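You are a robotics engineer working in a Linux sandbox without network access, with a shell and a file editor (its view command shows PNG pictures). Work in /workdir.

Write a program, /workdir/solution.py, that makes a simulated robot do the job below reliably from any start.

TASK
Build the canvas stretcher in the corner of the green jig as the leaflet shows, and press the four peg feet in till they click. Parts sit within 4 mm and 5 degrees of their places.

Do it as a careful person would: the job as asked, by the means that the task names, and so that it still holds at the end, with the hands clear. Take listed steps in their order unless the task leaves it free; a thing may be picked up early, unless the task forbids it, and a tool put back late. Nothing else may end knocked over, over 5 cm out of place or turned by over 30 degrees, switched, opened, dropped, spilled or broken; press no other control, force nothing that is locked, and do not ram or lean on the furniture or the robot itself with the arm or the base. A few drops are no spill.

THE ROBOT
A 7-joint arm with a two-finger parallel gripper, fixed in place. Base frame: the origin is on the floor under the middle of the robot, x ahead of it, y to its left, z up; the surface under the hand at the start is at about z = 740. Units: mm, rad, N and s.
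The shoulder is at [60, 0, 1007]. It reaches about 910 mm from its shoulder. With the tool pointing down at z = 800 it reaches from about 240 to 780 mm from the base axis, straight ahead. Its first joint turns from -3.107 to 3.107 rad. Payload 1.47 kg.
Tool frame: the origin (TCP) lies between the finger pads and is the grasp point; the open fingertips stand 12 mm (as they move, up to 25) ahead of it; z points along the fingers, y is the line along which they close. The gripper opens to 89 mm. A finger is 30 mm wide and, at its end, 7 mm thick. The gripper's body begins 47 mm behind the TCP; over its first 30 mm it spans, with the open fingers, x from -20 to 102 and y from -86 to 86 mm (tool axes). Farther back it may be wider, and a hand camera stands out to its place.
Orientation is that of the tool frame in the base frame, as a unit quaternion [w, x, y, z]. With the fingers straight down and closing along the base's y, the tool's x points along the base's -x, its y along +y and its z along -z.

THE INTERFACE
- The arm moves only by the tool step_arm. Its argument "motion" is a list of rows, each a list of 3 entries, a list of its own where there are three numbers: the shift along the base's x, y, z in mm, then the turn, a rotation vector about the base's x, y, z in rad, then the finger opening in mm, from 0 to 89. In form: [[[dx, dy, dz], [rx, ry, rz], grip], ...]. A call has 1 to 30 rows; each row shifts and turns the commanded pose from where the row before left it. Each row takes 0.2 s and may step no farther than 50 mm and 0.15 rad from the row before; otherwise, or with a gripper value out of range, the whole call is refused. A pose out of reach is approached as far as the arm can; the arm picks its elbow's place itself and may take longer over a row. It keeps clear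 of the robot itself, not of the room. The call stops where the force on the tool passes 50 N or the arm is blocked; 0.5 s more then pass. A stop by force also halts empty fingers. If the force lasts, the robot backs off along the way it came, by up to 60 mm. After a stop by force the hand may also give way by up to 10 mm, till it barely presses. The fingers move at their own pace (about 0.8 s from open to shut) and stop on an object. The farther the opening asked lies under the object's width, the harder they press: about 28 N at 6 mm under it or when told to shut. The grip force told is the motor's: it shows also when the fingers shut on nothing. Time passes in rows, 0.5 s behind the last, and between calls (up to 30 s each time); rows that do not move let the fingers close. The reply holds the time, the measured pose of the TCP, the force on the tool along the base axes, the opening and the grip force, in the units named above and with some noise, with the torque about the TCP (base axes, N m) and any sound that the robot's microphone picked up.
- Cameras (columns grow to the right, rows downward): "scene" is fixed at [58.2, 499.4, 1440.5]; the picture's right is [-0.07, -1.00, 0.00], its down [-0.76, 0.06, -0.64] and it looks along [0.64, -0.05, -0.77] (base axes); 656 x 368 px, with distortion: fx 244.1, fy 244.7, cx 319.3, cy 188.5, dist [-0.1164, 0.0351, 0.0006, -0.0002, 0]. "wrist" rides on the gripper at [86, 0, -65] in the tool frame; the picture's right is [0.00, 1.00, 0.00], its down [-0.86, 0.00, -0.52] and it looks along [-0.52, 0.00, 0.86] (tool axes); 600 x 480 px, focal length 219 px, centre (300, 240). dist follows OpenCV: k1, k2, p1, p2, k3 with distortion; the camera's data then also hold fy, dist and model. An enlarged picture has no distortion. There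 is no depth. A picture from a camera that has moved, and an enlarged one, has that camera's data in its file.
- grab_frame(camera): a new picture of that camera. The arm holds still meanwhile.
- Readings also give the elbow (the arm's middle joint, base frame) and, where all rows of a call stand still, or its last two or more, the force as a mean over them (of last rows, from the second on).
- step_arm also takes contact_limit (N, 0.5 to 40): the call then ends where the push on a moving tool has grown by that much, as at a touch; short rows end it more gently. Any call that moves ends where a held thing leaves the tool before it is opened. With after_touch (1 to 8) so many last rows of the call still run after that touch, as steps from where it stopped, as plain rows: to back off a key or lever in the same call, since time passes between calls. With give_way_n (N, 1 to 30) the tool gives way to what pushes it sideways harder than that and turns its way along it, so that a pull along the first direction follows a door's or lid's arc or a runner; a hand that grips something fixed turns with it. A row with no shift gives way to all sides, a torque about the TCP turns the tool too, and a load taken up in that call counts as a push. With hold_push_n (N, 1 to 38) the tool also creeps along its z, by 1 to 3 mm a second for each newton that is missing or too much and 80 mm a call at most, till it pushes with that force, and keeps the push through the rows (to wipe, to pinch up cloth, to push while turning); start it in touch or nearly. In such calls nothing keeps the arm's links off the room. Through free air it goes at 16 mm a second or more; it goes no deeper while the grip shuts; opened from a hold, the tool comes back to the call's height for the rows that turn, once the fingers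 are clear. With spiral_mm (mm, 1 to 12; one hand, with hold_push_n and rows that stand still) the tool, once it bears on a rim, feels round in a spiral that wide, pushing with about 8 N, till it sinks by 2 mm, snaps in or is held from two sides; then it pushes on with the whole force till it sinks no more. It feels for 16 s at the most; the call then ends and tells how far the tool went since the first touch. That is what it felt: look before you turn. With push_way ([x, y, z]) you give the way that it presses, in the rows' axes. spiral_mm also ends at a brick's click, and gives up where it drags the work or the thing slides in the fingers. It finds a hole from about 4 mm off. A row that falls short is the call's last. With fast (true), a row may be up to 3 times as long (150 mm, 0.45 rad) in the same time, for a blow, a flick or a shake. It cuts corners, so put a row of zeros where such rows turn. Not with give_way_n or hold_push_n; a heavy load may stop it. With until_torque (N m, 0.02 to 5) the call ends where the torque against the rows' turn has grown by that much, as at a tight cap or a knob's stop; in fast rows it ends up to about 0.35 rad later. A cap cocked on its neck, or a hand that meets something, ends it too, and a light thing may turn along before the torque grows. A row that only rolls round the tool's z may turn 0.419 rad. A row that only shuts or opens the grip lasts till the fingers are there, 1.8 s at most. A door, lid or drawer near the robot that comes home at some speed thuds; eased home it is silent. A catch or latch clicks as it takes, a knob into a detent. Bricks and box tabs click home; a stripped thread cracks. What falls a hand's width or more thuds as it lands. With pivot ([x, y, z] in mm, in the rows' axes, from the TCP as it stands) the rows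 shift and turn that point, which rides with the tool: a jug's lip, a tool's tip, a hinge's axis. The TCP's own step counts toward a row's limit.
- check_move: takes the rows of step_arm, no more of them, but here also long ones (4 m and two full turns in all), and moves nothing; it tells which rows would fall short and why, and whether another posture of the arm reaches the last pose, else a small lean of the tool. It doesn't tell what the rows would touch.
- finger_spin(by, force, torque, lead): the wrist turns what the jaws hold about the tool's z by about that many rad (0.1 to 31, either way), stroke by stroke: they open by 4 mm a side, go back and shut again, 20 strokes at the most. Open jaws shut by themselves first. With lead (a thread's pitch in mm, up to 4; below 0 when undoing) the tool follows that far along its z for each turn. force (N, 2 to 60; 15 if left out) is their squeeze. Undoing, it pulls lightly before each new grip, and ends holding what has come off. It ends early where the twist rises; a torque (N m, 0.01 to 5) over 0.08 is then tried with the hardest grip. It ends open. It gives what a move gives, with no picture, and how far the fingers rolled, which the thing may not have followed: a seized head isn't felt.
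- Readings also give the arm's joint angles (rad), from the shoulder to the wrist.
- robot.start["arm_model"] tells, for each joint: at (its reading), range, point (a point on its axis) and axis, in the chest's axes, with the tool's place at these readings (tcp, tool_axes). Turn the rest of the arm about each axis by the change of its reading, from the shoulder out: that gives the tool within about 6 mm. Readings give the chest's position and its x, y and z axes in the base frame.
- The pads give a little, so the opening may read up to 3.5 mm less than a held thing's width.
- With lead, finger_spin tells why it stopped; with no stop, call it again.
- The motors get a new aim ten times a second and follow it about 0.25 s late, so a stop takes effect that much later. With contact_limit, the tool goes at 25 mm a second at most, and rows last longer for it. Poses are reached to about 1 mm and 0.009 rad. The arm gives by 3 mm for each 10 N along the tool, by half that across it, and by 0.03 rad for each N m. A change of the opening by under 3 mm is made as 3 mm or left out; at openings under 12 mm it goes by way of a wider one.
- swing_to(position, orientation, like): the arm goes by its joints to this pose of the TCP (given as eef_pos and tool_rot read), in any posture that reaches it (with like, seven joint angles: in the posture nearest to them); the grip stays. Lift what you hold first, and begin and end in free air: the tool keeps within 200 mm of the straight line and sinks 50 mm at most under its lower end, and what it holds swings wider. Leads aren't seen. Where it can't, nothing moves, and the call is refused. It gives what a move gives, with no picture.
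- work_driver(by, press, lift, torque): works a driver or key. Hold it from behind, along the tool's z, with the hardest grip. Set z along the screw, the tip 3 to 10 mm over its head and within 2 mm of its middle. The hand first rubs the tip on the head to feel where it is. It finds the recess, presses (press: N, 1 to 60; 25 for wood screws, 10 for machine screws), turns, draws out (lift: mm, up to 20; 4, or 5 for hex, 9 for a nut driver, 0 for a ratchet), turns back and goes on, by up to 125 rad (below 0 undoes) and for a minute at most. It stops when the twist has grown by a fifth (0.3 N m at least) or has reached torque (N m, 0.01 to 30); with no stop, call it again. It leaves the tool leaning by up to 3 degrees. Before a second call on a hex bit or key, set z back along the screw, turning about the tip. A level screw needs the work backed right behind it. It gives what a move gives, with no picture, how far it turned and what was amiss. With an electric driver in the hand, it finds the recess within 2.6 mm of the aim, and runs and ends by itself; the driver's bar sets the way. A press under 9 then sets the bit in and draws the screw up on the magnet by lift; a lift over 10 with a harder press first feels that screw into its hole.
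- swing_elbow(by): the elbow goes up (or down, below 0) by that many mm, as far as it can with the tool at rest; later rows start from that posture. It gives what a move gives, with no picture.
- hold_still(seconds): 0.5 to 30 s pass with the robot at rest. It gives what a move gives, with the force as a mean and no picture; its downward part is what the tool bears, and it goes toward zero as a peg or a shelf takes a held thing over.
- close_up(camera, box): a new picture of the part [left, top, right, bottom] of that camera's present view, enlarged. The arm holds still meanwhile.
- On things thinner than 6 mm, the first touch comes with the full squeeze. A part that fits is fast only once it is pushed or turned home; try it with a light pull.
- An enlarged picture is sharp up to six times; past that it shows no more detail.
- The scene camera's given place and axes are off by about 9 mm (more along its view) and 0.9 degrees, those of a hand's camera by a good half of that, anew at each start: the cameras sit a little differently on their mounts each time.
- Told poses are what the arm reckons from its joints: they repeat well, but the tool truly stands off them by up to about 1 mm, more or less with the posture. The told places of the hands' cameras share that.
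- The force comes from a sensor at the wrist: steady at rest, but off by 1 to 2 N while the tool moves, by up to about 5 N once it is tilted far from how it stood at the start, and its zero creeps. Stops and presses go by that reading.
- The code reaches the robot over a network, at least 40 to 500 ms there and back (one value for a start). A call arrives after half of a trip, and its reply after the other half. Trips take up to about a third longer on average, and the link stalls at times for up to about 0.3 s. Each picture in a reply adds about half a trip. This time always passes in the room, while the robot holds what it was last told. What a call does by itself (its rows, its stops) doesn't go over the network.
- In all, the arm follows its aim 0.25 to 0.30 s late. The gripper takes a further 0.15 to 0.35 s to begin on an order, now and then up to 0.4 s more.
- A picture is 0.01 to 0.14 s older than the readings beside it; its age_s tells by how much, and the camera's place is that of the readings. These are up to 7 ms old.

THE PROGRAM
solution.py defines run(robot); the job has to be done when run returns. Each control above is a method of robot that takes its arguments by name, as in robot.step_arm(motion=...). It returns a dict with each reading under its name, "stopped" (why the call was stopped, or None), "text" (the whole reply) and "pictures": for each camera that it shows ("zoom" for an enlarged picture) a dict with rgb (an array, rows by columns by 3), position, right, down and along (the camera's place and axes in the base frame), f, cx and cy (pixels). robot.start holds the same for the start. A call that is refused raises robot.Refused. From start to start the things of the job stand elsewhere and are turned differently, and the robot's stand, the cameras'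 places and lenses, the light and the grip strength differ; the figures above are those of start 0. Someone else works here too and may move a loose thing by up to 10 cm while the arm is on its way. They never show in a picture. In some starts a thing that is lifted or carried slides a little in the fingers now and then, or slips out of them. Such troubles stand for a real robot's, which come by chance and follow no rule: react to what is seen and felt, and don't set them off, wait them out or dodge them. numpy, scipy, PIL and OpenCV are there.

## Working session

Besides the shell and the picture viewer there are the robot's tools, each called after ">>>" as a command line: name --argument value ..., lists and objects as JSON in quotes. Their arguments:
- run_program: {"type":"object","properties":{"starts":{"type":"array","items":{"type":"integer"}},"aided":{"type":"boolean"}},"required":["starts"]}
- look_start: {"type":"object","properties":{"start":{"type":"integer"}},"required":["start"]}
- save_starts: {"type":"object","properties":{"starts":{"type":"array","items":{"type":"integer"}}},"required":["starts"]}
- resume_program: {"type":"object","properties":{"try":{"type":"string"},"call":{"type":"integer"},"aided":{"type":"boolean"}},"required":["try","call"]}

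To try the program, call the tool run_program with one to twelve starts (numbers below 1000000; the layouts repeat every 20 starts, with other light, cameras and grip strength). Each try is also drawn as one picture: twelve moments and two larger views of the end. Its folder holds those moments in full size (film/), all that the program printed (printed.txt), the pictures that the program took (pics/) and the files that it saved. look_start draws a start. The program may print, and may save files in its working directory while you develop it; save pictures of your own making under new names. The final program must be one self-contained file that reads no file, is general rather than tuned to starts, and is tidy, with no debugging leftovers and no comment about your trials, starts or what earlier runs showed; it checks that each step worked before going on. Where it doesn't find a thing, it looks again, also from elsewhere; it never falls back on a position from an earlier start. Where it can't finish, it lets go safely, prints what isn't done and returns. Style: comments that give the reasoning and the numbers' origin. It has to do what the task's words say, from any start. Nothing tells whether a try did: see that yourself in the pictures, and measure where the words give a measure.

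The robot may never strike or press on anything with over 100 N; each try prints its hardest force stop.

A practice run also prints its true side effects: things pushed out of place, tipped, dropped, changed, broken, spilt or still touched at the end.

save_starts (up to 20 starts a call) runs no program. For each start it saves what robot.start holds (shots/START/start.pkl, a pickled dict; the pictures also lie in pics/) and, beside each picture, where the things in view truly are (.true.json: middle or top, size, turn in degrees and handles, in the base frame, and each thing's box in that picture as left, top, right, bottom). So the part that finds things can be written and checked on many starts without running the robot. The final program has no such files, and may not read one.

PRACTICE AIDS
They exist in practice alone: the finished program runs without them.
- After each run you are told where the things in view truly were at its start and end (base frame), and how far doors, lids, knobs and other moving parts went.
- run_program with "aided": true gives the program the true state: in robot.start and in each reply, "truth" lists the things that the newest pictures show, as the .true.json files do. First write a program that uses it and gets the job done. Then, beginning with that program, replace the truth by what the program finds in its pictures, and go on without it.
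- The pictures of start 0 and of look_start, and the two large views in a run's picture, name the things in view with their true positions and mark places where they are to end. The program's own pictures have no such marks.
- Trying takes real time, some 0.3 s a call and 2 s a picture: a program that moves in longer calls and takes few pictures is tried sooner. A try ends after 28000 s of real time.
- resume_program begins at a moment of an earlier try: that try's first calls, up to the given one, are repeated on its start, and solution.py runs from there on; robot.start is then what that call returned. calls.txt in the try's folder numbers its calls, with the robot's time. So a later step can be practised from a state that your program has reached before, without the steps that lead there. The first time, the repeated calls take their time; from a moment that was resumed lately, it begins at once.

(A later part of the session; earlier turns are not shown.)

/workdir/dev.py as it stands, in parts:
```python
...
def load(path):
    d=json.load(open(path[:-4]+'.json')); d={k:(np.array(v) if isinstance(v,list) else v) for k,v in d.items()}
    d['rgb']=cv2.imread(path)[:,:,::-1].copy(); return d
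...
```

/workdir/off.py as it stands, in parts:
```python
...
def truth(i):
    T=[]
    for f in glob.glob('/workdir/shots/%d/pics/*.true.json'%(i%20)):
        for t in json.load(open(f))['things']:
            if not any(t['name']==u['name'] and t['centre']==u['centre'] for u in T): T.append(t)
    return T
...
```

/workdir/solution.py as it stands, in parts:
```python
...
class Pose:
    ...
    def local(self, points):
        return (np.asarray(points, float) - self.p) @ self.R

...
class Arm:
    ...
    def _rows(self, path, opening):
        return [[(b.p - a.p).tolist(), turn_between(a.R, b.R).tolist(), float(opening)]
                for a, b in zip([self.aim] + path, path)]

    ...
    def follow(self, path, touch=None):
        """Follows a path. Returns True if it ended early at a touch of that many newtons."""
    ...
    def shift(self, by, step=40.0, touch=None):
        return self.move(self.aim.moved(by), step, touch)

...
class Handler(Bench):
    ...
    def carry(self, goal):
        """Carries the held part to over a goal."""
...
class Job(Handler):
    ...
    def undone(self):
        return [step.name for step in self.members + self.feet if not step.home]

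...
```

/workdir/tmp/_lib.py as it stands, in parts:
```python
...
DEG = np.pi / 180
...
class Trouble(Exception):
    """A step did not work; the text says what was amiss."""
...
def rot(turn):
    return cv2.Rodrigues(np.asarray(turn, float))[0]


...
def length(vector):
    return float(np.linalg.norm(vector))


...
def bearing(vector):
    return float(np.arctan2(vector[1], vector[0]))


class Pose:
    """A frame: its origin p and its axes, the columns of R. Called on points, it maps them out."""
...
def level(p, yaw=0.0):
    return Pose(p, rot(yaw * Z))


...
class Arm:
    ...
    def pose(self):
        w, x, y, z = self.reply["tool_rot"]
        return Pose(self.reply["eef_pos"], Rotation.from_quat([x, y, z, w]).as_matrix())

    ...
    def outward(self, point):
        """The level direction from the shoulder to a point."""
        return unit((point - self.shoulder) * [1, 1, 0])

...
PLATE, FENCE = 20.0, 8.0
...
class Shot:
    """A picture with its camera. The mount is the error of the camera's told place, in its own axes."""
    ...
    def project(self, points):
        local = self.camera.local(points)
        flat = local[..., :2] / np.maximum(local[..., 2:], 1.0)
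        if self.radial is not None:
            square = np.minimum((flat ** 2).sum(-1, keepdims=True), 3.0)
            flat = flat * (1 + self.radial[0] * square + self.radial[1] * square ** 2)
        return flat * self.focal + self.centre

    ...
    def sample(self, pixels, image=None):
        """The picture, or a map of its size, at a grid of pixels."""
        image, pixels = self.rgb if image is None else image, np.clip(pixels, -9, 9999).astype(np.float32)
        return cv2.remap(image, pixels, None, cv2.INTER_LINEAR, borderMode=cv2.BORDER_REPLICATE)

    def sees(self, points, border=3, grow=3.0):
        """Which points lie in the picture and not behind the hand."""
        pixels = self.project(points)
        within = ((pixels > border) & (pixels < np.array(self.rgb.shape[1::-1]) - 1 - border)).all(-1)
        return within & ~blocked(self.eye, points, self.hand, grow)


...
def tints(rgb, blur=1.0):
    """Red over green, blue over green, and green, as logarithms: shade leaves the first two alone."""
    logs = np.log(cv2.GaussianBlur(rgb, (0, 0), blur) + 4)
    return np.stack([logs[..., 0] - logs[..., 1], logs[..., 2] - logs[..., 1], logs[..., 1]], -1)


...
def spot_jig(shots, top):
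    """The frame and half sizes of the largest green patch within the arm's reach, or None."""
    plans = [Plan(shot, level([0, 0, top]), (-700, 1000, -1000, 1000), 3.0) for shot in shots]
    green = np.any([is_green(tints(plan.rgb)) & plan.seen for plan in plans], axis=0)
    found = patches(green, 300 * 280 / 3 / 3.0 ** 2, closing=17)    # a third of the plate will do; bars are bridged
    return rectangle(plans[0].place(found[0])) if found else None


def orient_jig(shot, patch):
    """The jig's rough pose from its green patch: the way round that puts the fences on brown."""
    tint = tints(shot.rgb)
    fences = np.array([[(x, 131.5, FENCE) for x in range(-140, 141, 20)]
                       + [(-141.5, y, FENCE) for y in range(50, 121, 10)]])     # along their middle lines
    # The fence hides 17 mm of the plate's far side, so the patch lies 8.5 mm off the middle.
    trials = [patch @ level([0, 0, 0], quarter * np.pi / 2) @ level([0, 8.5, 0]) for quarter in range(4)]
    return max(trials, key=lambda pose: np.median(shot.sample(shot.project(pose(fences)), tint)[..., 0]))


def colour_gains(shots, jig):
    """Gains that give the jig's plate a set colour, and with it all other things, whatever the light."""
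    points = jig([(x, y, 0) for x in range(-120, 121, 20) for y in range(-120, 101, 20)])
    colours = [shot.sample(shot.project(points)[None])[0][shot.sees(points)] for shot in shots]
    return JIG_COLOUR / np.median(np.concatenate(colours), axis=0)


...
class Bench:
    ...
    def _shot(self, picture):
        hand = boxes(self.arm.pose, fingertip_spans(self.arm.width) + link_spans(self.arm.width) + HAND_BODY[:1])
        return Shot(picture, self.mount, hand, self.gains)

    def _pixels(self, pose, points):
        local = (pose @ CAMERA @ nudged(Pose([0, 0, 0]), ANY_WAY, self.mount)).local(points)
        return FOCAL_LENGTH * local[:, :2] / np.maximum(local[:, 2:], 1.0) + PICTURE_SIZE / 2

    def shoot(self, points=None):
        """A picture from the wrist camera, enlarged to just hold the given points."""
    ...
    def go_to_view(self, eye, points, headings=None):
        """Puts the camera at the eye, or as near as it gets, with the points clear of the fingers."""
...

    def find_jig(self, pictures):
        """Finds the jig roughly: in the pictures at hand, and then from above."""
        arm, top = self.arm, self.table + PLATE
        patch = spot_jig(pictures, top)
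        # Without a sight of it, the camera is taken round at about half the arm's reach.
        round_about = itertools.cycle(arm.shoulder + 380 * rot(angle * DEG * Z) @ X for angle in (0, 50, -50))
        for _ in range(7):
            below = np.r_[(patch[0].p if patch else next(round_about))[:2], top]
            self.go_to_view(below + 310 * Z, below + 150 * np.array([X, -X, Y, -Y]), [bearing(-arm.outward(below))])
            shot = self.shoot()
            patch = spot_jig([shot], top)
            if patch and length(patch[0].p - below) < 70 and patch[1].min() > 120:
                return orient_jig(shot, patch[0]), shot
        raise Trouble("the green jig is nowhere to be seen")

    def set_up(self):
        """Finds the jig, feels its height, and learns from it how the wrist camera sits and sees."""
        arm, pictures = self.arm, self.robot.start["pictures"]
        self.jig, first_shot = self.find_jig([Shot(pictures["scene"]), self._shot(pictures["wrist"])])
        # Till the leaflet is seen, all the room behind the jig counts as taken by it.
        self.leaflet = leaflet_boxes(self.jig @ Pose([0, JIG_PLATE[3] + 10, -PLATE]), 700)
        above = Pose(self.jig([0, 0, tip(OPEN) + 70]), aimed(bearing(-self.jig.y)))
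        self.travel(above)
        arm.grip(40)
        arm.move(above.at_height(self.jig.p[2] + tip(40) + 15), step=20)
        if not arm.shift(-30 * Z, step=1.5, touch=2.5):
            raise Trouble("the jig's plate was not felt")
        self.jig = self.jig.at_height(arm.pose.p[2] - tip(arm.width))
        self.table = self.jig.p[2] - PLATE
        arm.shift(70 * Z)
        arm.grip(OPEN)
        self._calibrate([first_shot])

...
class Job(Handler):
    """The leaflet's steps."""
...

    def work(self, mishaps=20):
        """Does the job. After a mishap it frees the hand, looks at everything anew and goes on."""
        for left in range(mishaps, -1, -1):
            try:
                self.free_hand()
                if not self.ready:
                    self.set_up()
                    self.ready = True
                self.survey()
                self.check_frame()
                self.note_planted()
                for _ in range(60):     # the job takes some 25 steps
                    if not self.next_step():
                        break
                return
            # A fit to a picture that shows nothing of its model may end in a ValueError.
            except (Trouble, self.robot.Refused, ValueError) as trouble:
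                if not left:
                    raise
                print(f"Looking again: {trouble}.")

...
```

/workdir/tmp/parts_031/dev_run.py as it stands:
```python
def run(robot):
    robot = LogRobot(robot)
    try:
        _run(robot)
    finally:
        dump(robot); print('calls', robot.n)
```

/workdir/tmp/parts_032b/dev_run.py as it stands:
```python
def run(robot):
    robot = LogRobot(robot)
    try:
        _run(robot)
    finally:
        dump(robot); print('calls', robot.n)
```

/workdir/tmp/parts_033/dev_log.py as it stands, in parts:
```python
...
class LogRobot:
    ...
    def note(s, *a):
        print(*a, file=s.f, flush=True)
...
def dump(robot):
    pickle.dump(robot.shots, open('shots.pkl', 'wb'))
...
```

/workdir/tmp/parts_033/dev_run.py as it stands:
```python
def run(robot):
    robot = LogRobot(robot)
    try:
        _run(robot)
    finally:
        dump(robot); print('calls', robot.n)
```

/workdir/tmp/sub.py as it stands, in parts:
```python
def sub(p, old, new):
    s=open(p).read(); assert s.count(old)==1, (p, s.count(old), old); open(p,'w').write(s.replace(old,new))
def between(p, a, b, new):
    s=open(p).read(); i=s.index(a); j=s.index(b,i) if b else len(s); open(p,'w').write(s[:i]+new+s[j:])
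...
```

View /workdir/tmp/a.png

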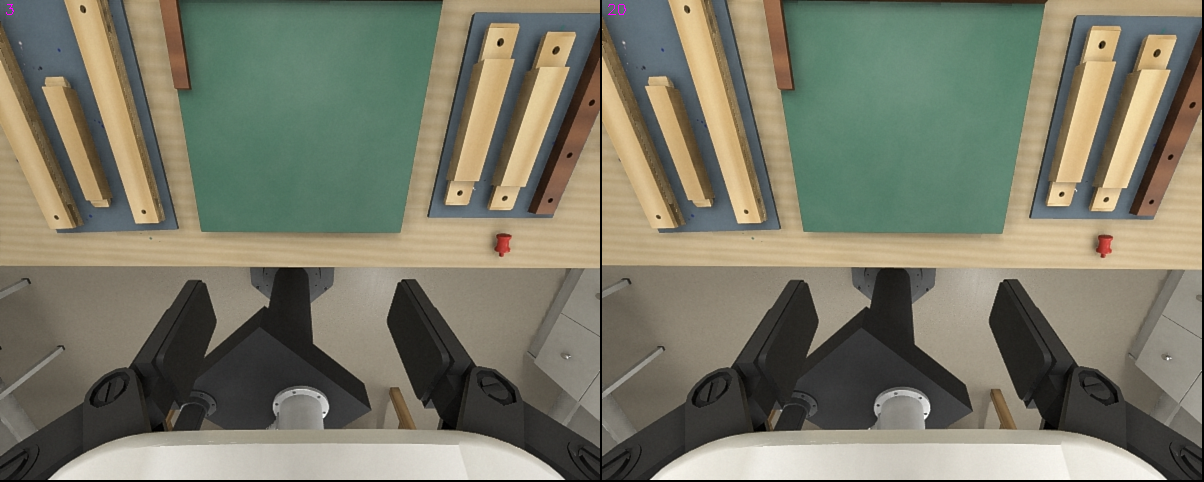

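```bash
cd /workdir && cat > tmp/e34.py <<'EOF'
import sys; sys.path.insert(0,'tmp')
from sub import *
between(V, 'def orient_jig(', 'def colour_gains', '''def orient_jig(shot, patch):
    """The jig's rough pose from its green patch: the way round that puts the fences on brown.

    Returns None unless the picture shows all four sides, where they may be.
    """
    fences = np.array([(x, 131.5, FENCE) for x in range(-140, 141, 20)]
                      + [(-141.5, y, FENCE) for y in range(50, 121, 10)])       # along their middle lines
    # The fence hides 17 mm of the plate's far side, so the patch lies 8.5 mm off the middle.
    trials = [patch @ level([0, 0, 0], quarter * np.pi / 2) @ level([0, 8.5, 0]) for quarter in range(4)]
    if min(shot.sees(pose(fences)).mean() for pose in trials) < 0.75:
        return None
    tint = tints(shot.rgb)
    return max(trials, key=lambda pose: np.median(shot.sample(shot.project(pose(fences))[None], tint)[..., 0]))


''')
between(B, '    def find_jig(', '    def set_up(', '''    def find_jig(self, pictures):
        """Finds the jig roughly: in the pictures at hand, and then from above, with a new heading each time."""
        arm, top = self.arm, self.table + PLATE
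        patch = spot_jig(pictures, top)
        # Without a sight of it, the camera is taken round at about half the arm's reach.
        round_about = itertools.cycle(arm.shoulder + 380 * rot(angle * DEG * Z) @ X for angle in (0, 50, -50))
        ring = 170 * np.array([rot(angle * DEG * Z) @ X for angle in range(0, 360, 45)])
        for heading in np.array([0, 0, 60, -60, 0, 90, -90, 0]) * DEG:
            below = np.r_[(patch[0].p if patch else next(round_about))[:2], top]
            # The camera looks back under the hand, so it sees all of the plate from beyond its middle.
            heading += bearing(-arm.outward(below))
            self.go_to_view(below + rot(heading * Z) @ [-50, 0, 320], below + ring, [heading])
            shot = self.shoot()
            patch = spot_jig([shot], top)
            jig = patch and patch[1].min() > 120 and orient_jig(shot, patch[0])
            if jig:
                return jig, shot
        raise Trouble("the green jig is nowhere to be seen")

''')
sub(J, 'def work(self, mishaps=20):', 'def work(self, mishaps=30):')
EOF
python3 tmp/e34.py && ./build.sh parts/dev_log.py parts/dev_run.py && ls shots | tr '\n' ' ' && head -40 off.py | cut -c1-200; python3 -c "
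import json,glob
print(open(glob.glob('/workdir/shots/1/pics/*scene*.true.json')[0]).read()[:600])"
```

```text
0 1 10 11 12 13 14 15 16 17 18 19 2 3 4 5 6 7 8 9 import pickle, glob, json, sys, os
import numpy as np, cv2
src=''.join(open(f).read() for f in sorted(glob.glob('/workdir/parts/[1-9]_*.py')))
open('/workdir/tmp/_lib.py','w').write(src)
sys.path.insert(0,'/workdir/tmp')
from _lib import *
def load_run(d, final_mount=True):
    raw=pickle.load(open(d+'/shots.pkl','rb')); out=[]
    for r in raw:
        pic=dict(r['pic']); pic['rgb']=cv2.imdecode(np.frombuffer(r['png'],np.uint8),1)
        s=Shot(pic, (raw[-1]['mount'] if final_mount else r['mount'])*([1,1,1,100,100,100] if int(d.split('/')[-1][:3])<=10 else 1), r['hand']); s.n=r['n']; s.tool=Pose(*r['tool']); s.width=r['width']
    return out
def survey(i):
    return load_run(glob.glob('/workdir/runs/0[01][09]_start%d'%i)[0])
def truth(i):
    T=[]
    for f in glob.glob('/workdir/shots/%d/pics/*.true.json'%(i%20)):
        for t in json.load(open(f))['things']:
            if not any(t['name']==u['name'] and t['centre']==u['centre'] for u in T): T.append(t)
    return T
def u8(a): return np.clip(a,0,255).astype(np.uint8)
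def save(name, rgb): cv2.imwrite('/workdir/tmp/'+name, u8(rgb)[...,::-1])
def grid(ims, cols, name='a.png', sc=1.0):
    ims=[cv2.resize(u8(i),None,fx=sc,fy=sc,interpolation=cv2.INTER_AREA) if sc!=1 else u8(i) for i in ims]
    h=max(i.shape[0] for i in ims)+2;w=max(i.shape[1] for i in ims)+2
    M=np.zeros(((len(ims)+cols-1)//cols*h,cols*w,3),np.uint8)
    for k,i in enumerate(ims): M[k//cols*h:k//cols*h+i.shape[0],k%cols*w:k%cols*w+i.shape[1]]=i if i.ndim==3 else i[...,None]
    save(name,M)
def draw_pts(im, px, col=(255,0,255), r=1):
    for p in px:
        if np.abs(p).max()<5000: cv2.circle(im,(int(round(p[0]*8)),int(round(p[1]*8))),int(r*8),col,-1,cv2.LINE_AA,3)
def draw_boxes(im, shot, bx, col=(255,0,255)):
    for b in bx:
        px=shot.project(corners(b[None]))
        for i in range(8):
            for k in (1,2,4):
                if not i&k: cv2.line(im,tuple(int(v*8) for v in px[i].clip(-3000,3000)),tuple(int(v*8) for v in px[i|k].clip(-3000,3000)),col,1,cv2.LINE_AA,3)
def label(im,t): cv2.putText(im,str(t),(4,14),0,.5,(255,0,255),1); return im
def parts_of(i):
    S=survey(i); k=[j for j,s in enumerate(S) if s.jig is not None][0]
{"time_s": 0.0, "things": [{"name": "long bar", "centre": [82.0, 702.0, 755.0], "size": [254.0, 34.0, 18.0], "yaw": -136.0, "tilt": 0, "foot_top_z": [746.0, 764.0], "box": [293, 366, 411, 388]}, {"name": "long bar", "centre": [173.0, 613.0, 755.0], "size": [254.0, 34.0, 18.0], "yaw": -136.0, "tilt": 0, "foot_top_z": [746.0, 764.0], "box": [294, 307, 403, 326]}, {"name": "cross brace", "centre": [112.0, 642.0, 755.0], "size": [157.0, 24.0, 18.0], "yaw": -136.0, "tilt": 0, "foot_top_z": [746.0, 764.0], "box": [325, 340, 394, 354]}, {"name": "short bar", "centre": [511.0, 279.0, 755.0], "size": [
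```

```bash
cd /workdir && cat > tmp/fj.py <<'EOF'
from off import *
import _lib as L
for i in range(20):
    st=pickle.load(open('shots/%d/start.pkl'%i,'rb'))
    class R: Refused=Exception; start=st
    b=Job(R()); arm=b.arm
    T=[t for t in truth(i) if t['name']=='corner jig']
    d=glob.glob('runs/03[23]_start*'); run=[x for x in d+glob.glob('runs/030_start*')+glob.glob('runs/027_start*') if int(x.split('start')[1])%20==i][0]
    jp,jR=pickle.load(open(run+'/shots.pkl','rb'))[-1]['jig']; jig=Pose(jp,jR)
    top=760.; patch=spot_jig([Shot(st['pictures']['scene']), b._shot(st['pictures']['wrist'])],top)
    ring = 170 * np.array([rot(angle * DEG * Z) @ X for angle in range(0, 360, 45)])
    got=[]
    b.travel=lambda pose,posture: got.append(pose)
    out=[]
    for h,below in [(0,np.r_[patch[0].p[:2],top] if patch else jig.p)]+[(h,jig.p) for h in (0,60,-60,90,-90)]:
        heading=h*DEG+bearing(-arm.outward(below))
        try: b.go_to_view(below + rot(heading * Z) @ [-50, 0, 320], below + ring, [heading])
        except NoWay: out.append('noway'); continue
        pose=got[-1]
        px=b._pixels(pose,jig([(x,y,0) for x in (-155,155) for y in (-155,150)]))
        out.append('%d..%d/%d..%d'%(px[:,0].min(),px[:,0].max(),px[:,1].min(),px[:,1].max()))
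    print(i,'patch off %s'%(round(length(patch[0].p[:2]-jig.p[:2])) if patch else None),' '.join(out))
EOF
./py tmp/fj.py
```

```text
0 patch off 14 170..434/50..277 170..429/65..284 143..434/0..311 165..456/0..311 169..426/60..284 174..430/60..284
1 patch off 19 192..457/16..291 189..444/36..298 147..419/17..304 154..453/-7..314 189..442/31..297 192..446/32..298
2 patch off 11 170..430/46..287 181..438/50..292 144..427/7..308 159..455/-4..313 181..435/45..291 185..439/45..292
3 patch off 5 177..451/15..301 178..450/21..304 153..408/31..298 149..449/-6..315 178..449/16..303 181..452/18..304
4 patch off 19 173..439/43..276 171..430/64..285 143..433/0..311 165..456/0..311 170..426/59..285 174..431/59..285
5 patch off 24 175..440/38..280 161..418/50..292 144..440/-4..313 173..455/8..308 160..414/45..292 164..418/44..291
6 patch off 17 160..424/47..277 171..429/65..284 143..434/0..311 165..456/0..311 170..426/60..284 174..430/60..284
7 patch off 15 145..412/15..293 153..413/33..299 146..447/-7..315 182..451/20..303 151..410/29..299 155..413/27..299
8 patch off 18 172..437/45..276 171..430/64..285 143..433/0..311 165..456/0..311 170..426/59..285 174..430/59..285
9 patch off 12 158..418/60..283 172..431/62..286 143..433/1..311 164..456/0..312 171..428/57..286 176..432/57..286
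10 patch off 11 175..437/54..280 170..429/65..284 143..434/0..311 165..456/0..311 170..426/60..284 174..430/60..284
11 patch off 15 176..439/44..280 173..431/61..286 143..432/2..311 163..456/-1..312 172..428/56..286 176..432/56..286
12 patch off 9 163..424/57..281 171..429/65..284 143..434/0..311 165..456/0..311 170..426/59..284 174..430/60..284
13 patch off 13 169..430/43..286 181..438/50..292 144..427/7..308 159..455/-4..313 181..435/45..291 185..439/45..292
14 patch off 16 168..431/39..283 161..418/50..292 144..440/-4..313 172..455/7..308 160..414/45..292 164..418/45..291
15 patch off 128 201..419/165..348 181..438/50..291 144..427/7..308 159..455/-4..313 180..435/45..291 185..439/45..291
16 patch off 13 185..448/19..293 187..446/33..299 148..417/19..303 153..453/-7..315 187..444/28..298 190..447/29..299
17 patch off 19 195..453/21..288 187..441/43..295 145..423/12..306 156..455/-6..314 187..439/38..294 191..443/39..295
18 patch off 21 176..440/27..281 181..438/49..292 144..426/8..308 158..455/-4..313 181..435/44..292 185..439/45..292
19 patch off 13 160..421/36..285 161..418/50..292 144..440/-4..313 173..455/8..308 160..414/45..292 164..418/44..291
```

```bash
cd /workdir && cat > parts/dev_inject.py <<'EOF'
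# ---- development only: lets parts go in mid-carry, to exercise the recovery
def inject(b, seed, p_bar, p_peg, most):
    rng = np.random.default_rng(seed); left = [most]; carry = type(b).carry
    def carry2(goal):
        arm = b.arm
        if left[0] and rng.random() < (p_bar if isinstance(b.held[0], Bar) else p_peg):
            def dropping(path, touch=None):
                del arm.follow
                left[0] -= 1
                k = int(rng.integers(2, len(path)))
                if k > 20: arm.follow(path[:k - 20])
                part = path[max(k - 20, 0):k + 3]; n = k - max(k - 20, 0)
                rows = arm._rows(part, 0)
                for r in rows[n - 1:]: r[2] = arm.width + 12
                arm.reply = b.robot.step_arm(motion=rows); arm.aim = part[-1] if not arm.reply['stopped'] else arm.pose
                b.robot.note('## DROPPED', b.held[0].name, 'at', b.jig.local((path[k] @ b.held[1]).p).round())
                arm.shift(30 * Z) if False else None
                arm.opening = arm.width; b.held = None
                raise Trouble('injected slip')
            arm.follow = dropping
            try: return carry(b, goal)
            finally: arm.__dict__.pop('follow', None)
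        return carry(b, goal)
    b.carry = carry2
    cp = globals()['checkpoint']
    def cp2(self, what=''):
        c = self.__dict__.pop('carry'); cp(self, what); self.carry = c
    globals()['checkpoint'] = cp2
EOF
cat > tmp/inj.sh <<'EOF'
#!/bin/bash
# inj.sh p_bar p_peg most : a build that does the whole job from the moment it is resumed at, with injected slips
cd /workdir
cat > tmp/dev_inj_run.py <<EOT
def run(robot):
    robot = LogRobot(robot)
    b = Job(robot)
    inject(b, int(abs(sum(robot.start['joint angles'])) * 1e6) + ${4:-0}, $1, $2, $3)
    try:
        b.work()
    except Trouble as e:
        print('GAVE UP', e)
    finally:
        dump(robot)
    print('undone', b.undone())
EOT
./build.sh parts/dev_log.py parts/dev_inject.py tmp/dev_inj_run.py
EOF
chmod +x tmp/inj.sh; tmp/inj.sh 0.4 0.5 10; head -3 runs/033_start50/calls.txt; grep -c . solution.py
```

```text
1 0.8 s step_arm
2 5.0 s swing_to
3 5.1 s grab_frame
1873
```

>>> resume_program --try "033_start50" --call 1

```text
start 50: the program crashed; ended at 2 s after 1 calls; force stops 0; side effects: none; picture: runs/034_start50/film.png
truly, at the start (base frame, mm): long bar middle [199.0, 647.0, 755.0], turned -133.0 degrees; long bar middle [295.0, 563.0, 755.0], turned -133.0 degrees; cross brace middle [232.0, 588.0, 755.0], turned -133.0 degrees; short bar middle [617.0, 244.0, 755.0], turned -135.0 degrees; short bar middle [659.0, 192.0, 755.0], turned -135.0 degrees; peg foot middle [566.0, 56.0, 749.0], turned 57.0 degrees; peg foot middle [752.0, 89.0, 749.0], turned -23.0 degrees; peg foot middle [778.0, 177.0, 754.0], turned -24.0 degrees; peg foot middle [810.0, 263.0, 749.0], turned -67.0 degrees; short bar board middle [661.0, 194.0, 749.0], turned -45.0 degrees
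truly, at the end (base frame, mm): long bar middle [199.0, 647.0, 755.0], turned -133.0 degrees; long bar middle [295.0, 563.0, 755.0], turned -133.0 degrees; cross brace middle [232.0, 588.0, 755.0], turned -133.0 degrees; short bar middle [617.0, 244.0, 755.0], turned -135.0 degrees; short bar middle [659.0, 192.0, 755.0], turned -135.0 degrees; peg foot middle [566.0, 56.0, 749.0], turned 57.0 degrees; peg foot middle [752.0, 89.0, 749.0], turned -23.0 degrees; peg foot middle [778.0, 177.0, 754.0], turned -24.0 degrees; peg foot middle [810.0, 263.0, 749.0], turned -67.0 degrees; short bar board middle [661.0, 194.0, 749.0], turned -45.0 degrees
Traceback (most recent call last):
  File "solution.py", line 2249, in run
    b.work()
    ~~~~~~^^
  File "solution.py", line 1820, in work
    self.set_up()
    ~~~~~~~~~~~^^
  File "solution.py", line 2181, in g
    try: r = f(self, *a, **k)
             ~^^^^^^^^^^^^^^^
  File "solution.py", line 1282, in set_up
    self.jig, first_shot = self.find_jig([Shot(pictures["scene"]), self._shot(pictures["wrist"])])
                                               ~~~~~~~~^^^^^^^^^
KeyError: 'scene'
```

```bash
cd /workdir && ls && cat tmp/inj.sh && cat parts/dev_inject.py && cat build.sh && wc -l parts/*.py
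```

```text
build.sh
dev.py
lint.py
mont.py
off.py
parts
pics
py
resume.sh
runs
shots
solution.py
start0
tmp
#!/bin/bash
# inj.sh p_bar p_peg most : a build that does the whole job from the moment it is resumed at, with injected slips
cd /workdir
cat > tmp/dev_inj_run.py <<EOT
def run(robot):
    robot = LogRobot(robot)
    b = Job(robot)
    inject(b, int(abs(sum(robot.start['joint angles'])) * 1e6) + ${4:-0}, $1, $2, $3)
    try:
        b.work()
    except Trouble as e:
        print('GAVE UP', e)
    finally:
        dump(robot)
    print('undone', b.undone())
EOT
./build.sh parts/dev_log.py parts/dev_inject.py tmp/dev_inj_run.py
# ---- development only: lets parts go in mid-carry, to exercise the recovery
def inject(b, seed, p_bar, p_peg, most):
    rng = np.random.default_rng(seed); left = [most]; carry = type(b).carry
    def carry2(goal):
        arm = b.arm
        if left[0] and rng.random() < (p_bar if isinstance(b.held[0], Bar) else p_peg):
            def dropping(path, touch=None):
                del arm.follow
                left[0] -= 1
                k = int(rng.integers(2, len(path)))
                if k > 20: arm.follow(path[:k - 20])
                part = path[max(k - 20, 0):k + 3]; n = k - max(k - 20, 0)
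                rows = arm._rows(part, 0)
                for r in rows[n - 1:]: r[2] = arm.width + 12
                arm.reply = b.robot.step_arm(motion=rows); arm.aim = part[-1] if not arm.reply['stopped'] else arm.pose
                b.robot.note('## DROPPED', b.held[0].name, 'at', b.jig.local((path[k] @ b.held[1]).p).round())
                arm.shift(30 * Z) if False else None
                arm.opening = arm.width; b.held = None
                raise Trouble('injected slip')
            arm.follow = dropping
            try: return carry(b, goal)
            finally: arm.__dict__.pop('follow', None)
        return carry(b, goal)
    b.carry = carry2
    cp = globals()['checkpoint']
    def cp2(self, what=''):
        c = self.__dict__.pop('carry'); cp(self, what); self.carry = c
    globals()['checkpoint'] = cp2
#!/bin/bash
cd /workdir; cat parts/[1-9]_*.py "$@" > solution.py; python3 -c "import ast;ast.parse(open('solution.py').read())"
python3 lint.py
   153 parts/1_geom.py
   235 parts/2_arm.py
   175 parts/3_things.py
   220 parts/4_vision.py
   135 parts/4_wood.py
   119 parts/4_x_pegs.py
    76 parts/4_y_fixtures.py
   315 parts/5_bench.py
   326 parts/6_hand.py
   350 parts/7_job.py
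    15 parts/dev_collect.py
    26 parts/dev_fine.py
    28 parts/dev_inject.py
   111 parts/dev_log.py
     6 parts/dev_run.py
    69 parts/explore_lib.py
  2359 total
```

```bash
cd /workdir; cat resume.sh; cat parts/dev_run.py; cat parts/dev_log.py
```

```text
#!/bin/bash
# resume.sh RUN CALL 'python statements using b'   -> builds solution.py that restores a checkpoint
cd /workdir; d=$(ls -d runs/$1*)
{ echo "BLOB = '$(base64 -w0 $d/state_$2.pkl)'"
  echo "def run(robot):"; echo "    robot = LogRobot(robot)"; echo "    b = restore(robot, BLOB)"; echo "    try:"
  echo "$3" | sed 's/^/        /'; echo "    finally:"; echo "        dump(robot)"; } > tmp/dev_resume.py
./build.sh parts/dev_log.py tmp/dev_resume.py
def run(robot):
    robot = LogRobot(robot)
    try:
        _run(robot)
    finally:
        dump(robot); print('calls', robot.n)


# ---- development only
import os, pickle, time as _time
_LOG = [None]
class LogRobot:
    def __init__(s, robot):
        _LOG[0] = s
        s._r = robot; s.start = robot.start; s.Refused = robot.Refused; s.n = 0; s.shots = []; s.f = open('log.txt', 'w')
    def note(s, *a):
        print(*a, file=s.f, flush=True)
    def __getattr__(s, name):
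        fn = getattr(s._r, name)
        def call(**k):
            try:
                r = fn(**k)
            except s.Refused as e:
                s.note('REFUSED', name, e); raise
            s.n += 1
            if name == 'step_arm':
                m = k['motion']; d = np.sum([x[0] for x in m], 0); w = np.sum([x[1] for x in m], 0)
                arg = 'n%d d%s w%.2f g%.0f %s' % (len(m), np.round(d, 1), np.linalg.norm(w), m[-1][2], {a: b for a, b in k.items() if a != 'motion'} or '')
            else:
                arg = '' if name in ('check_move', 'swing_to') else k
            if name == 'check_move':
                if 'would fall short' in r: s.note(s.n, name, r['text'][:160])
            elif name in ('grab_frame', 'close_up'):
                s.note(s.n, name, arg)
            else:
                extra = {a: b for a, b in r.items() if a not in ('text', 'time', 'eef_pos', 'tool_rot', 'wrist_force', 'wrist_torque', 'width', 'grip_force', 'joint angles', 'elbow', 'chest position', 'chest axes', 'pictures', 'mean force', 'truth', 'stopped', 'stops so far') and not a.startswith('joints allow')}
                s.note(s.n, '%.0fs' % r['time'], name, arg, '->', r['eef_pos'], 'F', r['wrist_force'], 'w', r['width'], 'q', '[%s]' % ','.join('%.3f' % v for v in r['joint angles']), extra or '', ('TOUCH' if 'as was asked' in r['stopped'] else r['stopped'][:70]) if r['stopped'] else '')
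            return r
        return call
_shot0 = Bench._shot
def _shot(self, picture):
    s = _shot0(self, picture)
    self.robot.shots.append(dict(n=self.robot.n, pic={k: v for k, v in picture.items() if k != 'rgb'}, hand=s.hand, mount=self.mount.copy(), tool=(self.arm.pose.p, self.arm.pose.R), width=self.arm.width,
                                 jig=None if self.jig is None else (self.jig.p, self.jig.R), png=cv2.imencode('.png', picture['rgb'])[1].tobytes()))
    return s
Bench._shot = _shot
def dump(robot):
    pickle.dump(robot.shots, open('shots.pkl', 'wb'))
import io as _io
class _P(pickle.Pickler):
    def persistent_id(s, o):
        if isinstance(o, BarKind): return ('kind', o.name)
        if isinstance(o, type) and globals().get(o.__name__) is o and o is not Rotation and o is not partial: return ('class', o.__name__)
        if isinstance(o, Edges):
            for k in (LONG, SHORT, BRACE):
                for a in ('flat', 'on_edge'):
                    if getattr(k, a) is o: return ('edges', k.name, a)
class _U(pickle.Unpickler):
    def persistent_load(s, t):
        K = {k.name: k for k in (LONG, SHORT, BRACE)}
        return K[t[1]] if t[0] == 'kind' else globals()[t[1]] if t[0] == 'class' else getattr(K[t[1]], t[2])
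def checkpoint(self, what=''):
    self.robot.hold_still(seconds=0.5)
    st = {k: v for k, v in self.__dict__.items() if k not in ('robot', 'arm')}
    st['_aim'], st['_opening'], st['_n'] = self.arm.aim, self.arm.opening, self.robot.n
    st['_model'] = {k: self.robot.start[k] for k in ('arm_model', 'chest position')}
    with open('state_%d.pkl' % self.robot.n, 'wb') as f: _P(f).dump(st)
    self.robot.note('## CHECKPOINT', self.robot.n, what)
def restore(robot, blob):
    import base64
    st = _U(_io.BytesIO(base64.b64decode(blob))).load()
    robot.start = {**st.pop('_model'), **robot.start}
    b = Job(robot); b.arm.aim, b.arm.opening, robot.n = st.pop('_aim'), st.pop('_opening'), st.pop('_n')
    b.__dict__.update(st)
    return b
def _where(b, p):
    return '%s%s/%d%s' % (p.name[:5], b.jig.local(p.pose.p).round(1).tolist(), round(wrap(bearing(p.pose.x) - bearing(b.jig.x)) / DEG), ' STANDS' if stands(p) else '')
def _hook(cls, name, after=None, before=None):
    f = getattr(cls, name)
    def g(self, *a, **k):
        if before: self.robot.note('##', name, before(self, *a, **k))
        t = _time.process_time()
        try: r = f(self, *a, **k)
        except Trouble as e:
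            if not getattr(e, 'noted', 0): e.noted = 1; self.robot.note('## TROUBLE in', name, e)
            raise
        if after: self.robot.note('##', name, after(self, r, *a, **k), '(%.0fs)' % (_time.process_time() - t) if _time.process_time() - t > 8 else '')
        return r
    setattr(cls, name, g)
def _misses(b):
    out = []
    for m in b.members:
        if m.bar:
            ends = np.outer((-1, 1), X) * (m.kind.hole or m.kind.half)
            e = ((m.bar.pose(ends) - b.place_of(m)(ends)) @ b.jig.R)[:, :2]
            out.append('%s%s' % ('*' if m.home else '', ','.join('%.1f' % v for v in e.T.ravel())))
    return ' | '.join(out) + '  jig %s %.2f' % (b.jig.p[:2].round(1), bearing(b.jig.x) / DEG)
_hook(Job, 'set_up', lambda b, r: '%s %.2f mount %s' % (b.jig.p.round(1), bearing(b.jig.x) / DEG, b.mount.round(1)))
_hook(Job, 'survey', lambda b, r: ' '.join(_where(b, p) for p in b.loose))
_hook(Job, 'inspect', lambda b, r, p: _where(b, p))
_hook(Job, 'check_frame', lambda b, r: _misses(b))
_hook(Job, 'pick_up', before=lambda b, p, g, q: '%s w%d/%d cost %.1f hold %s lean %.0f' % (_where(b, p), g.width, g.opening, g.cost, g.hold.p.round(), np.degrees(np.arccos(min(1, -(p.pose @ g.hold).z[2])))))
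_hook(Job, 'measure_held_bar', lambda b, r: '%s %s' % (b.held[1].p.round(1), b.held[1].x.round(3)), lambda b: '%s %s' % (b.held[1].p.round(1), b.held[1].x.round(3)))
_hook(Job, 'slide', lambda b, r, m: 'bias %.2f %.2f' % (m.bias.p[1], bearing(m.bias.x) / DEG), lambda b, m: m.name)
_hook(Job, '_aim_peg', lambda b, r, h: 'in hand %s %s hole off %s' % (b.held[1].p.round(1), b.held[1].x.round(2), ((r @ b.held[1])([PEG_POINT, 0, 0]) - h).round(1)))
for _n in ('put_aside', 'carry', 'set_down', 'press', 'plant', 'bring'): _hook(Job, _n, before=lambda b, *a, **k: getattr(a[0], 'name', ''))
_hook(Job, '_feel_in', lambda b, r, a: '%s %s n%d pads %.1f' % (r, (b.arm.pose.p - a.p).round(1), b.robot.n, corners(boxes(b.arm.pose, fingertip_spans(b.arm.width)))[:, 2].min() - b.jig.p[2] - THICK))
_hook(Job, 'press', lambda b, r, f: '%s' % f.home)
_me = mortise_evidence
def mortise_evidence(shot, bar, others):
    r = _me(shot, bar, others); _LOG[0].note('## mortise %.2f' % r); return r
_next = Job.next_step
def _next_step(self):
    checkpoint(self)
    return _next(self)
Job.next_step = _next_step
_run = run
```

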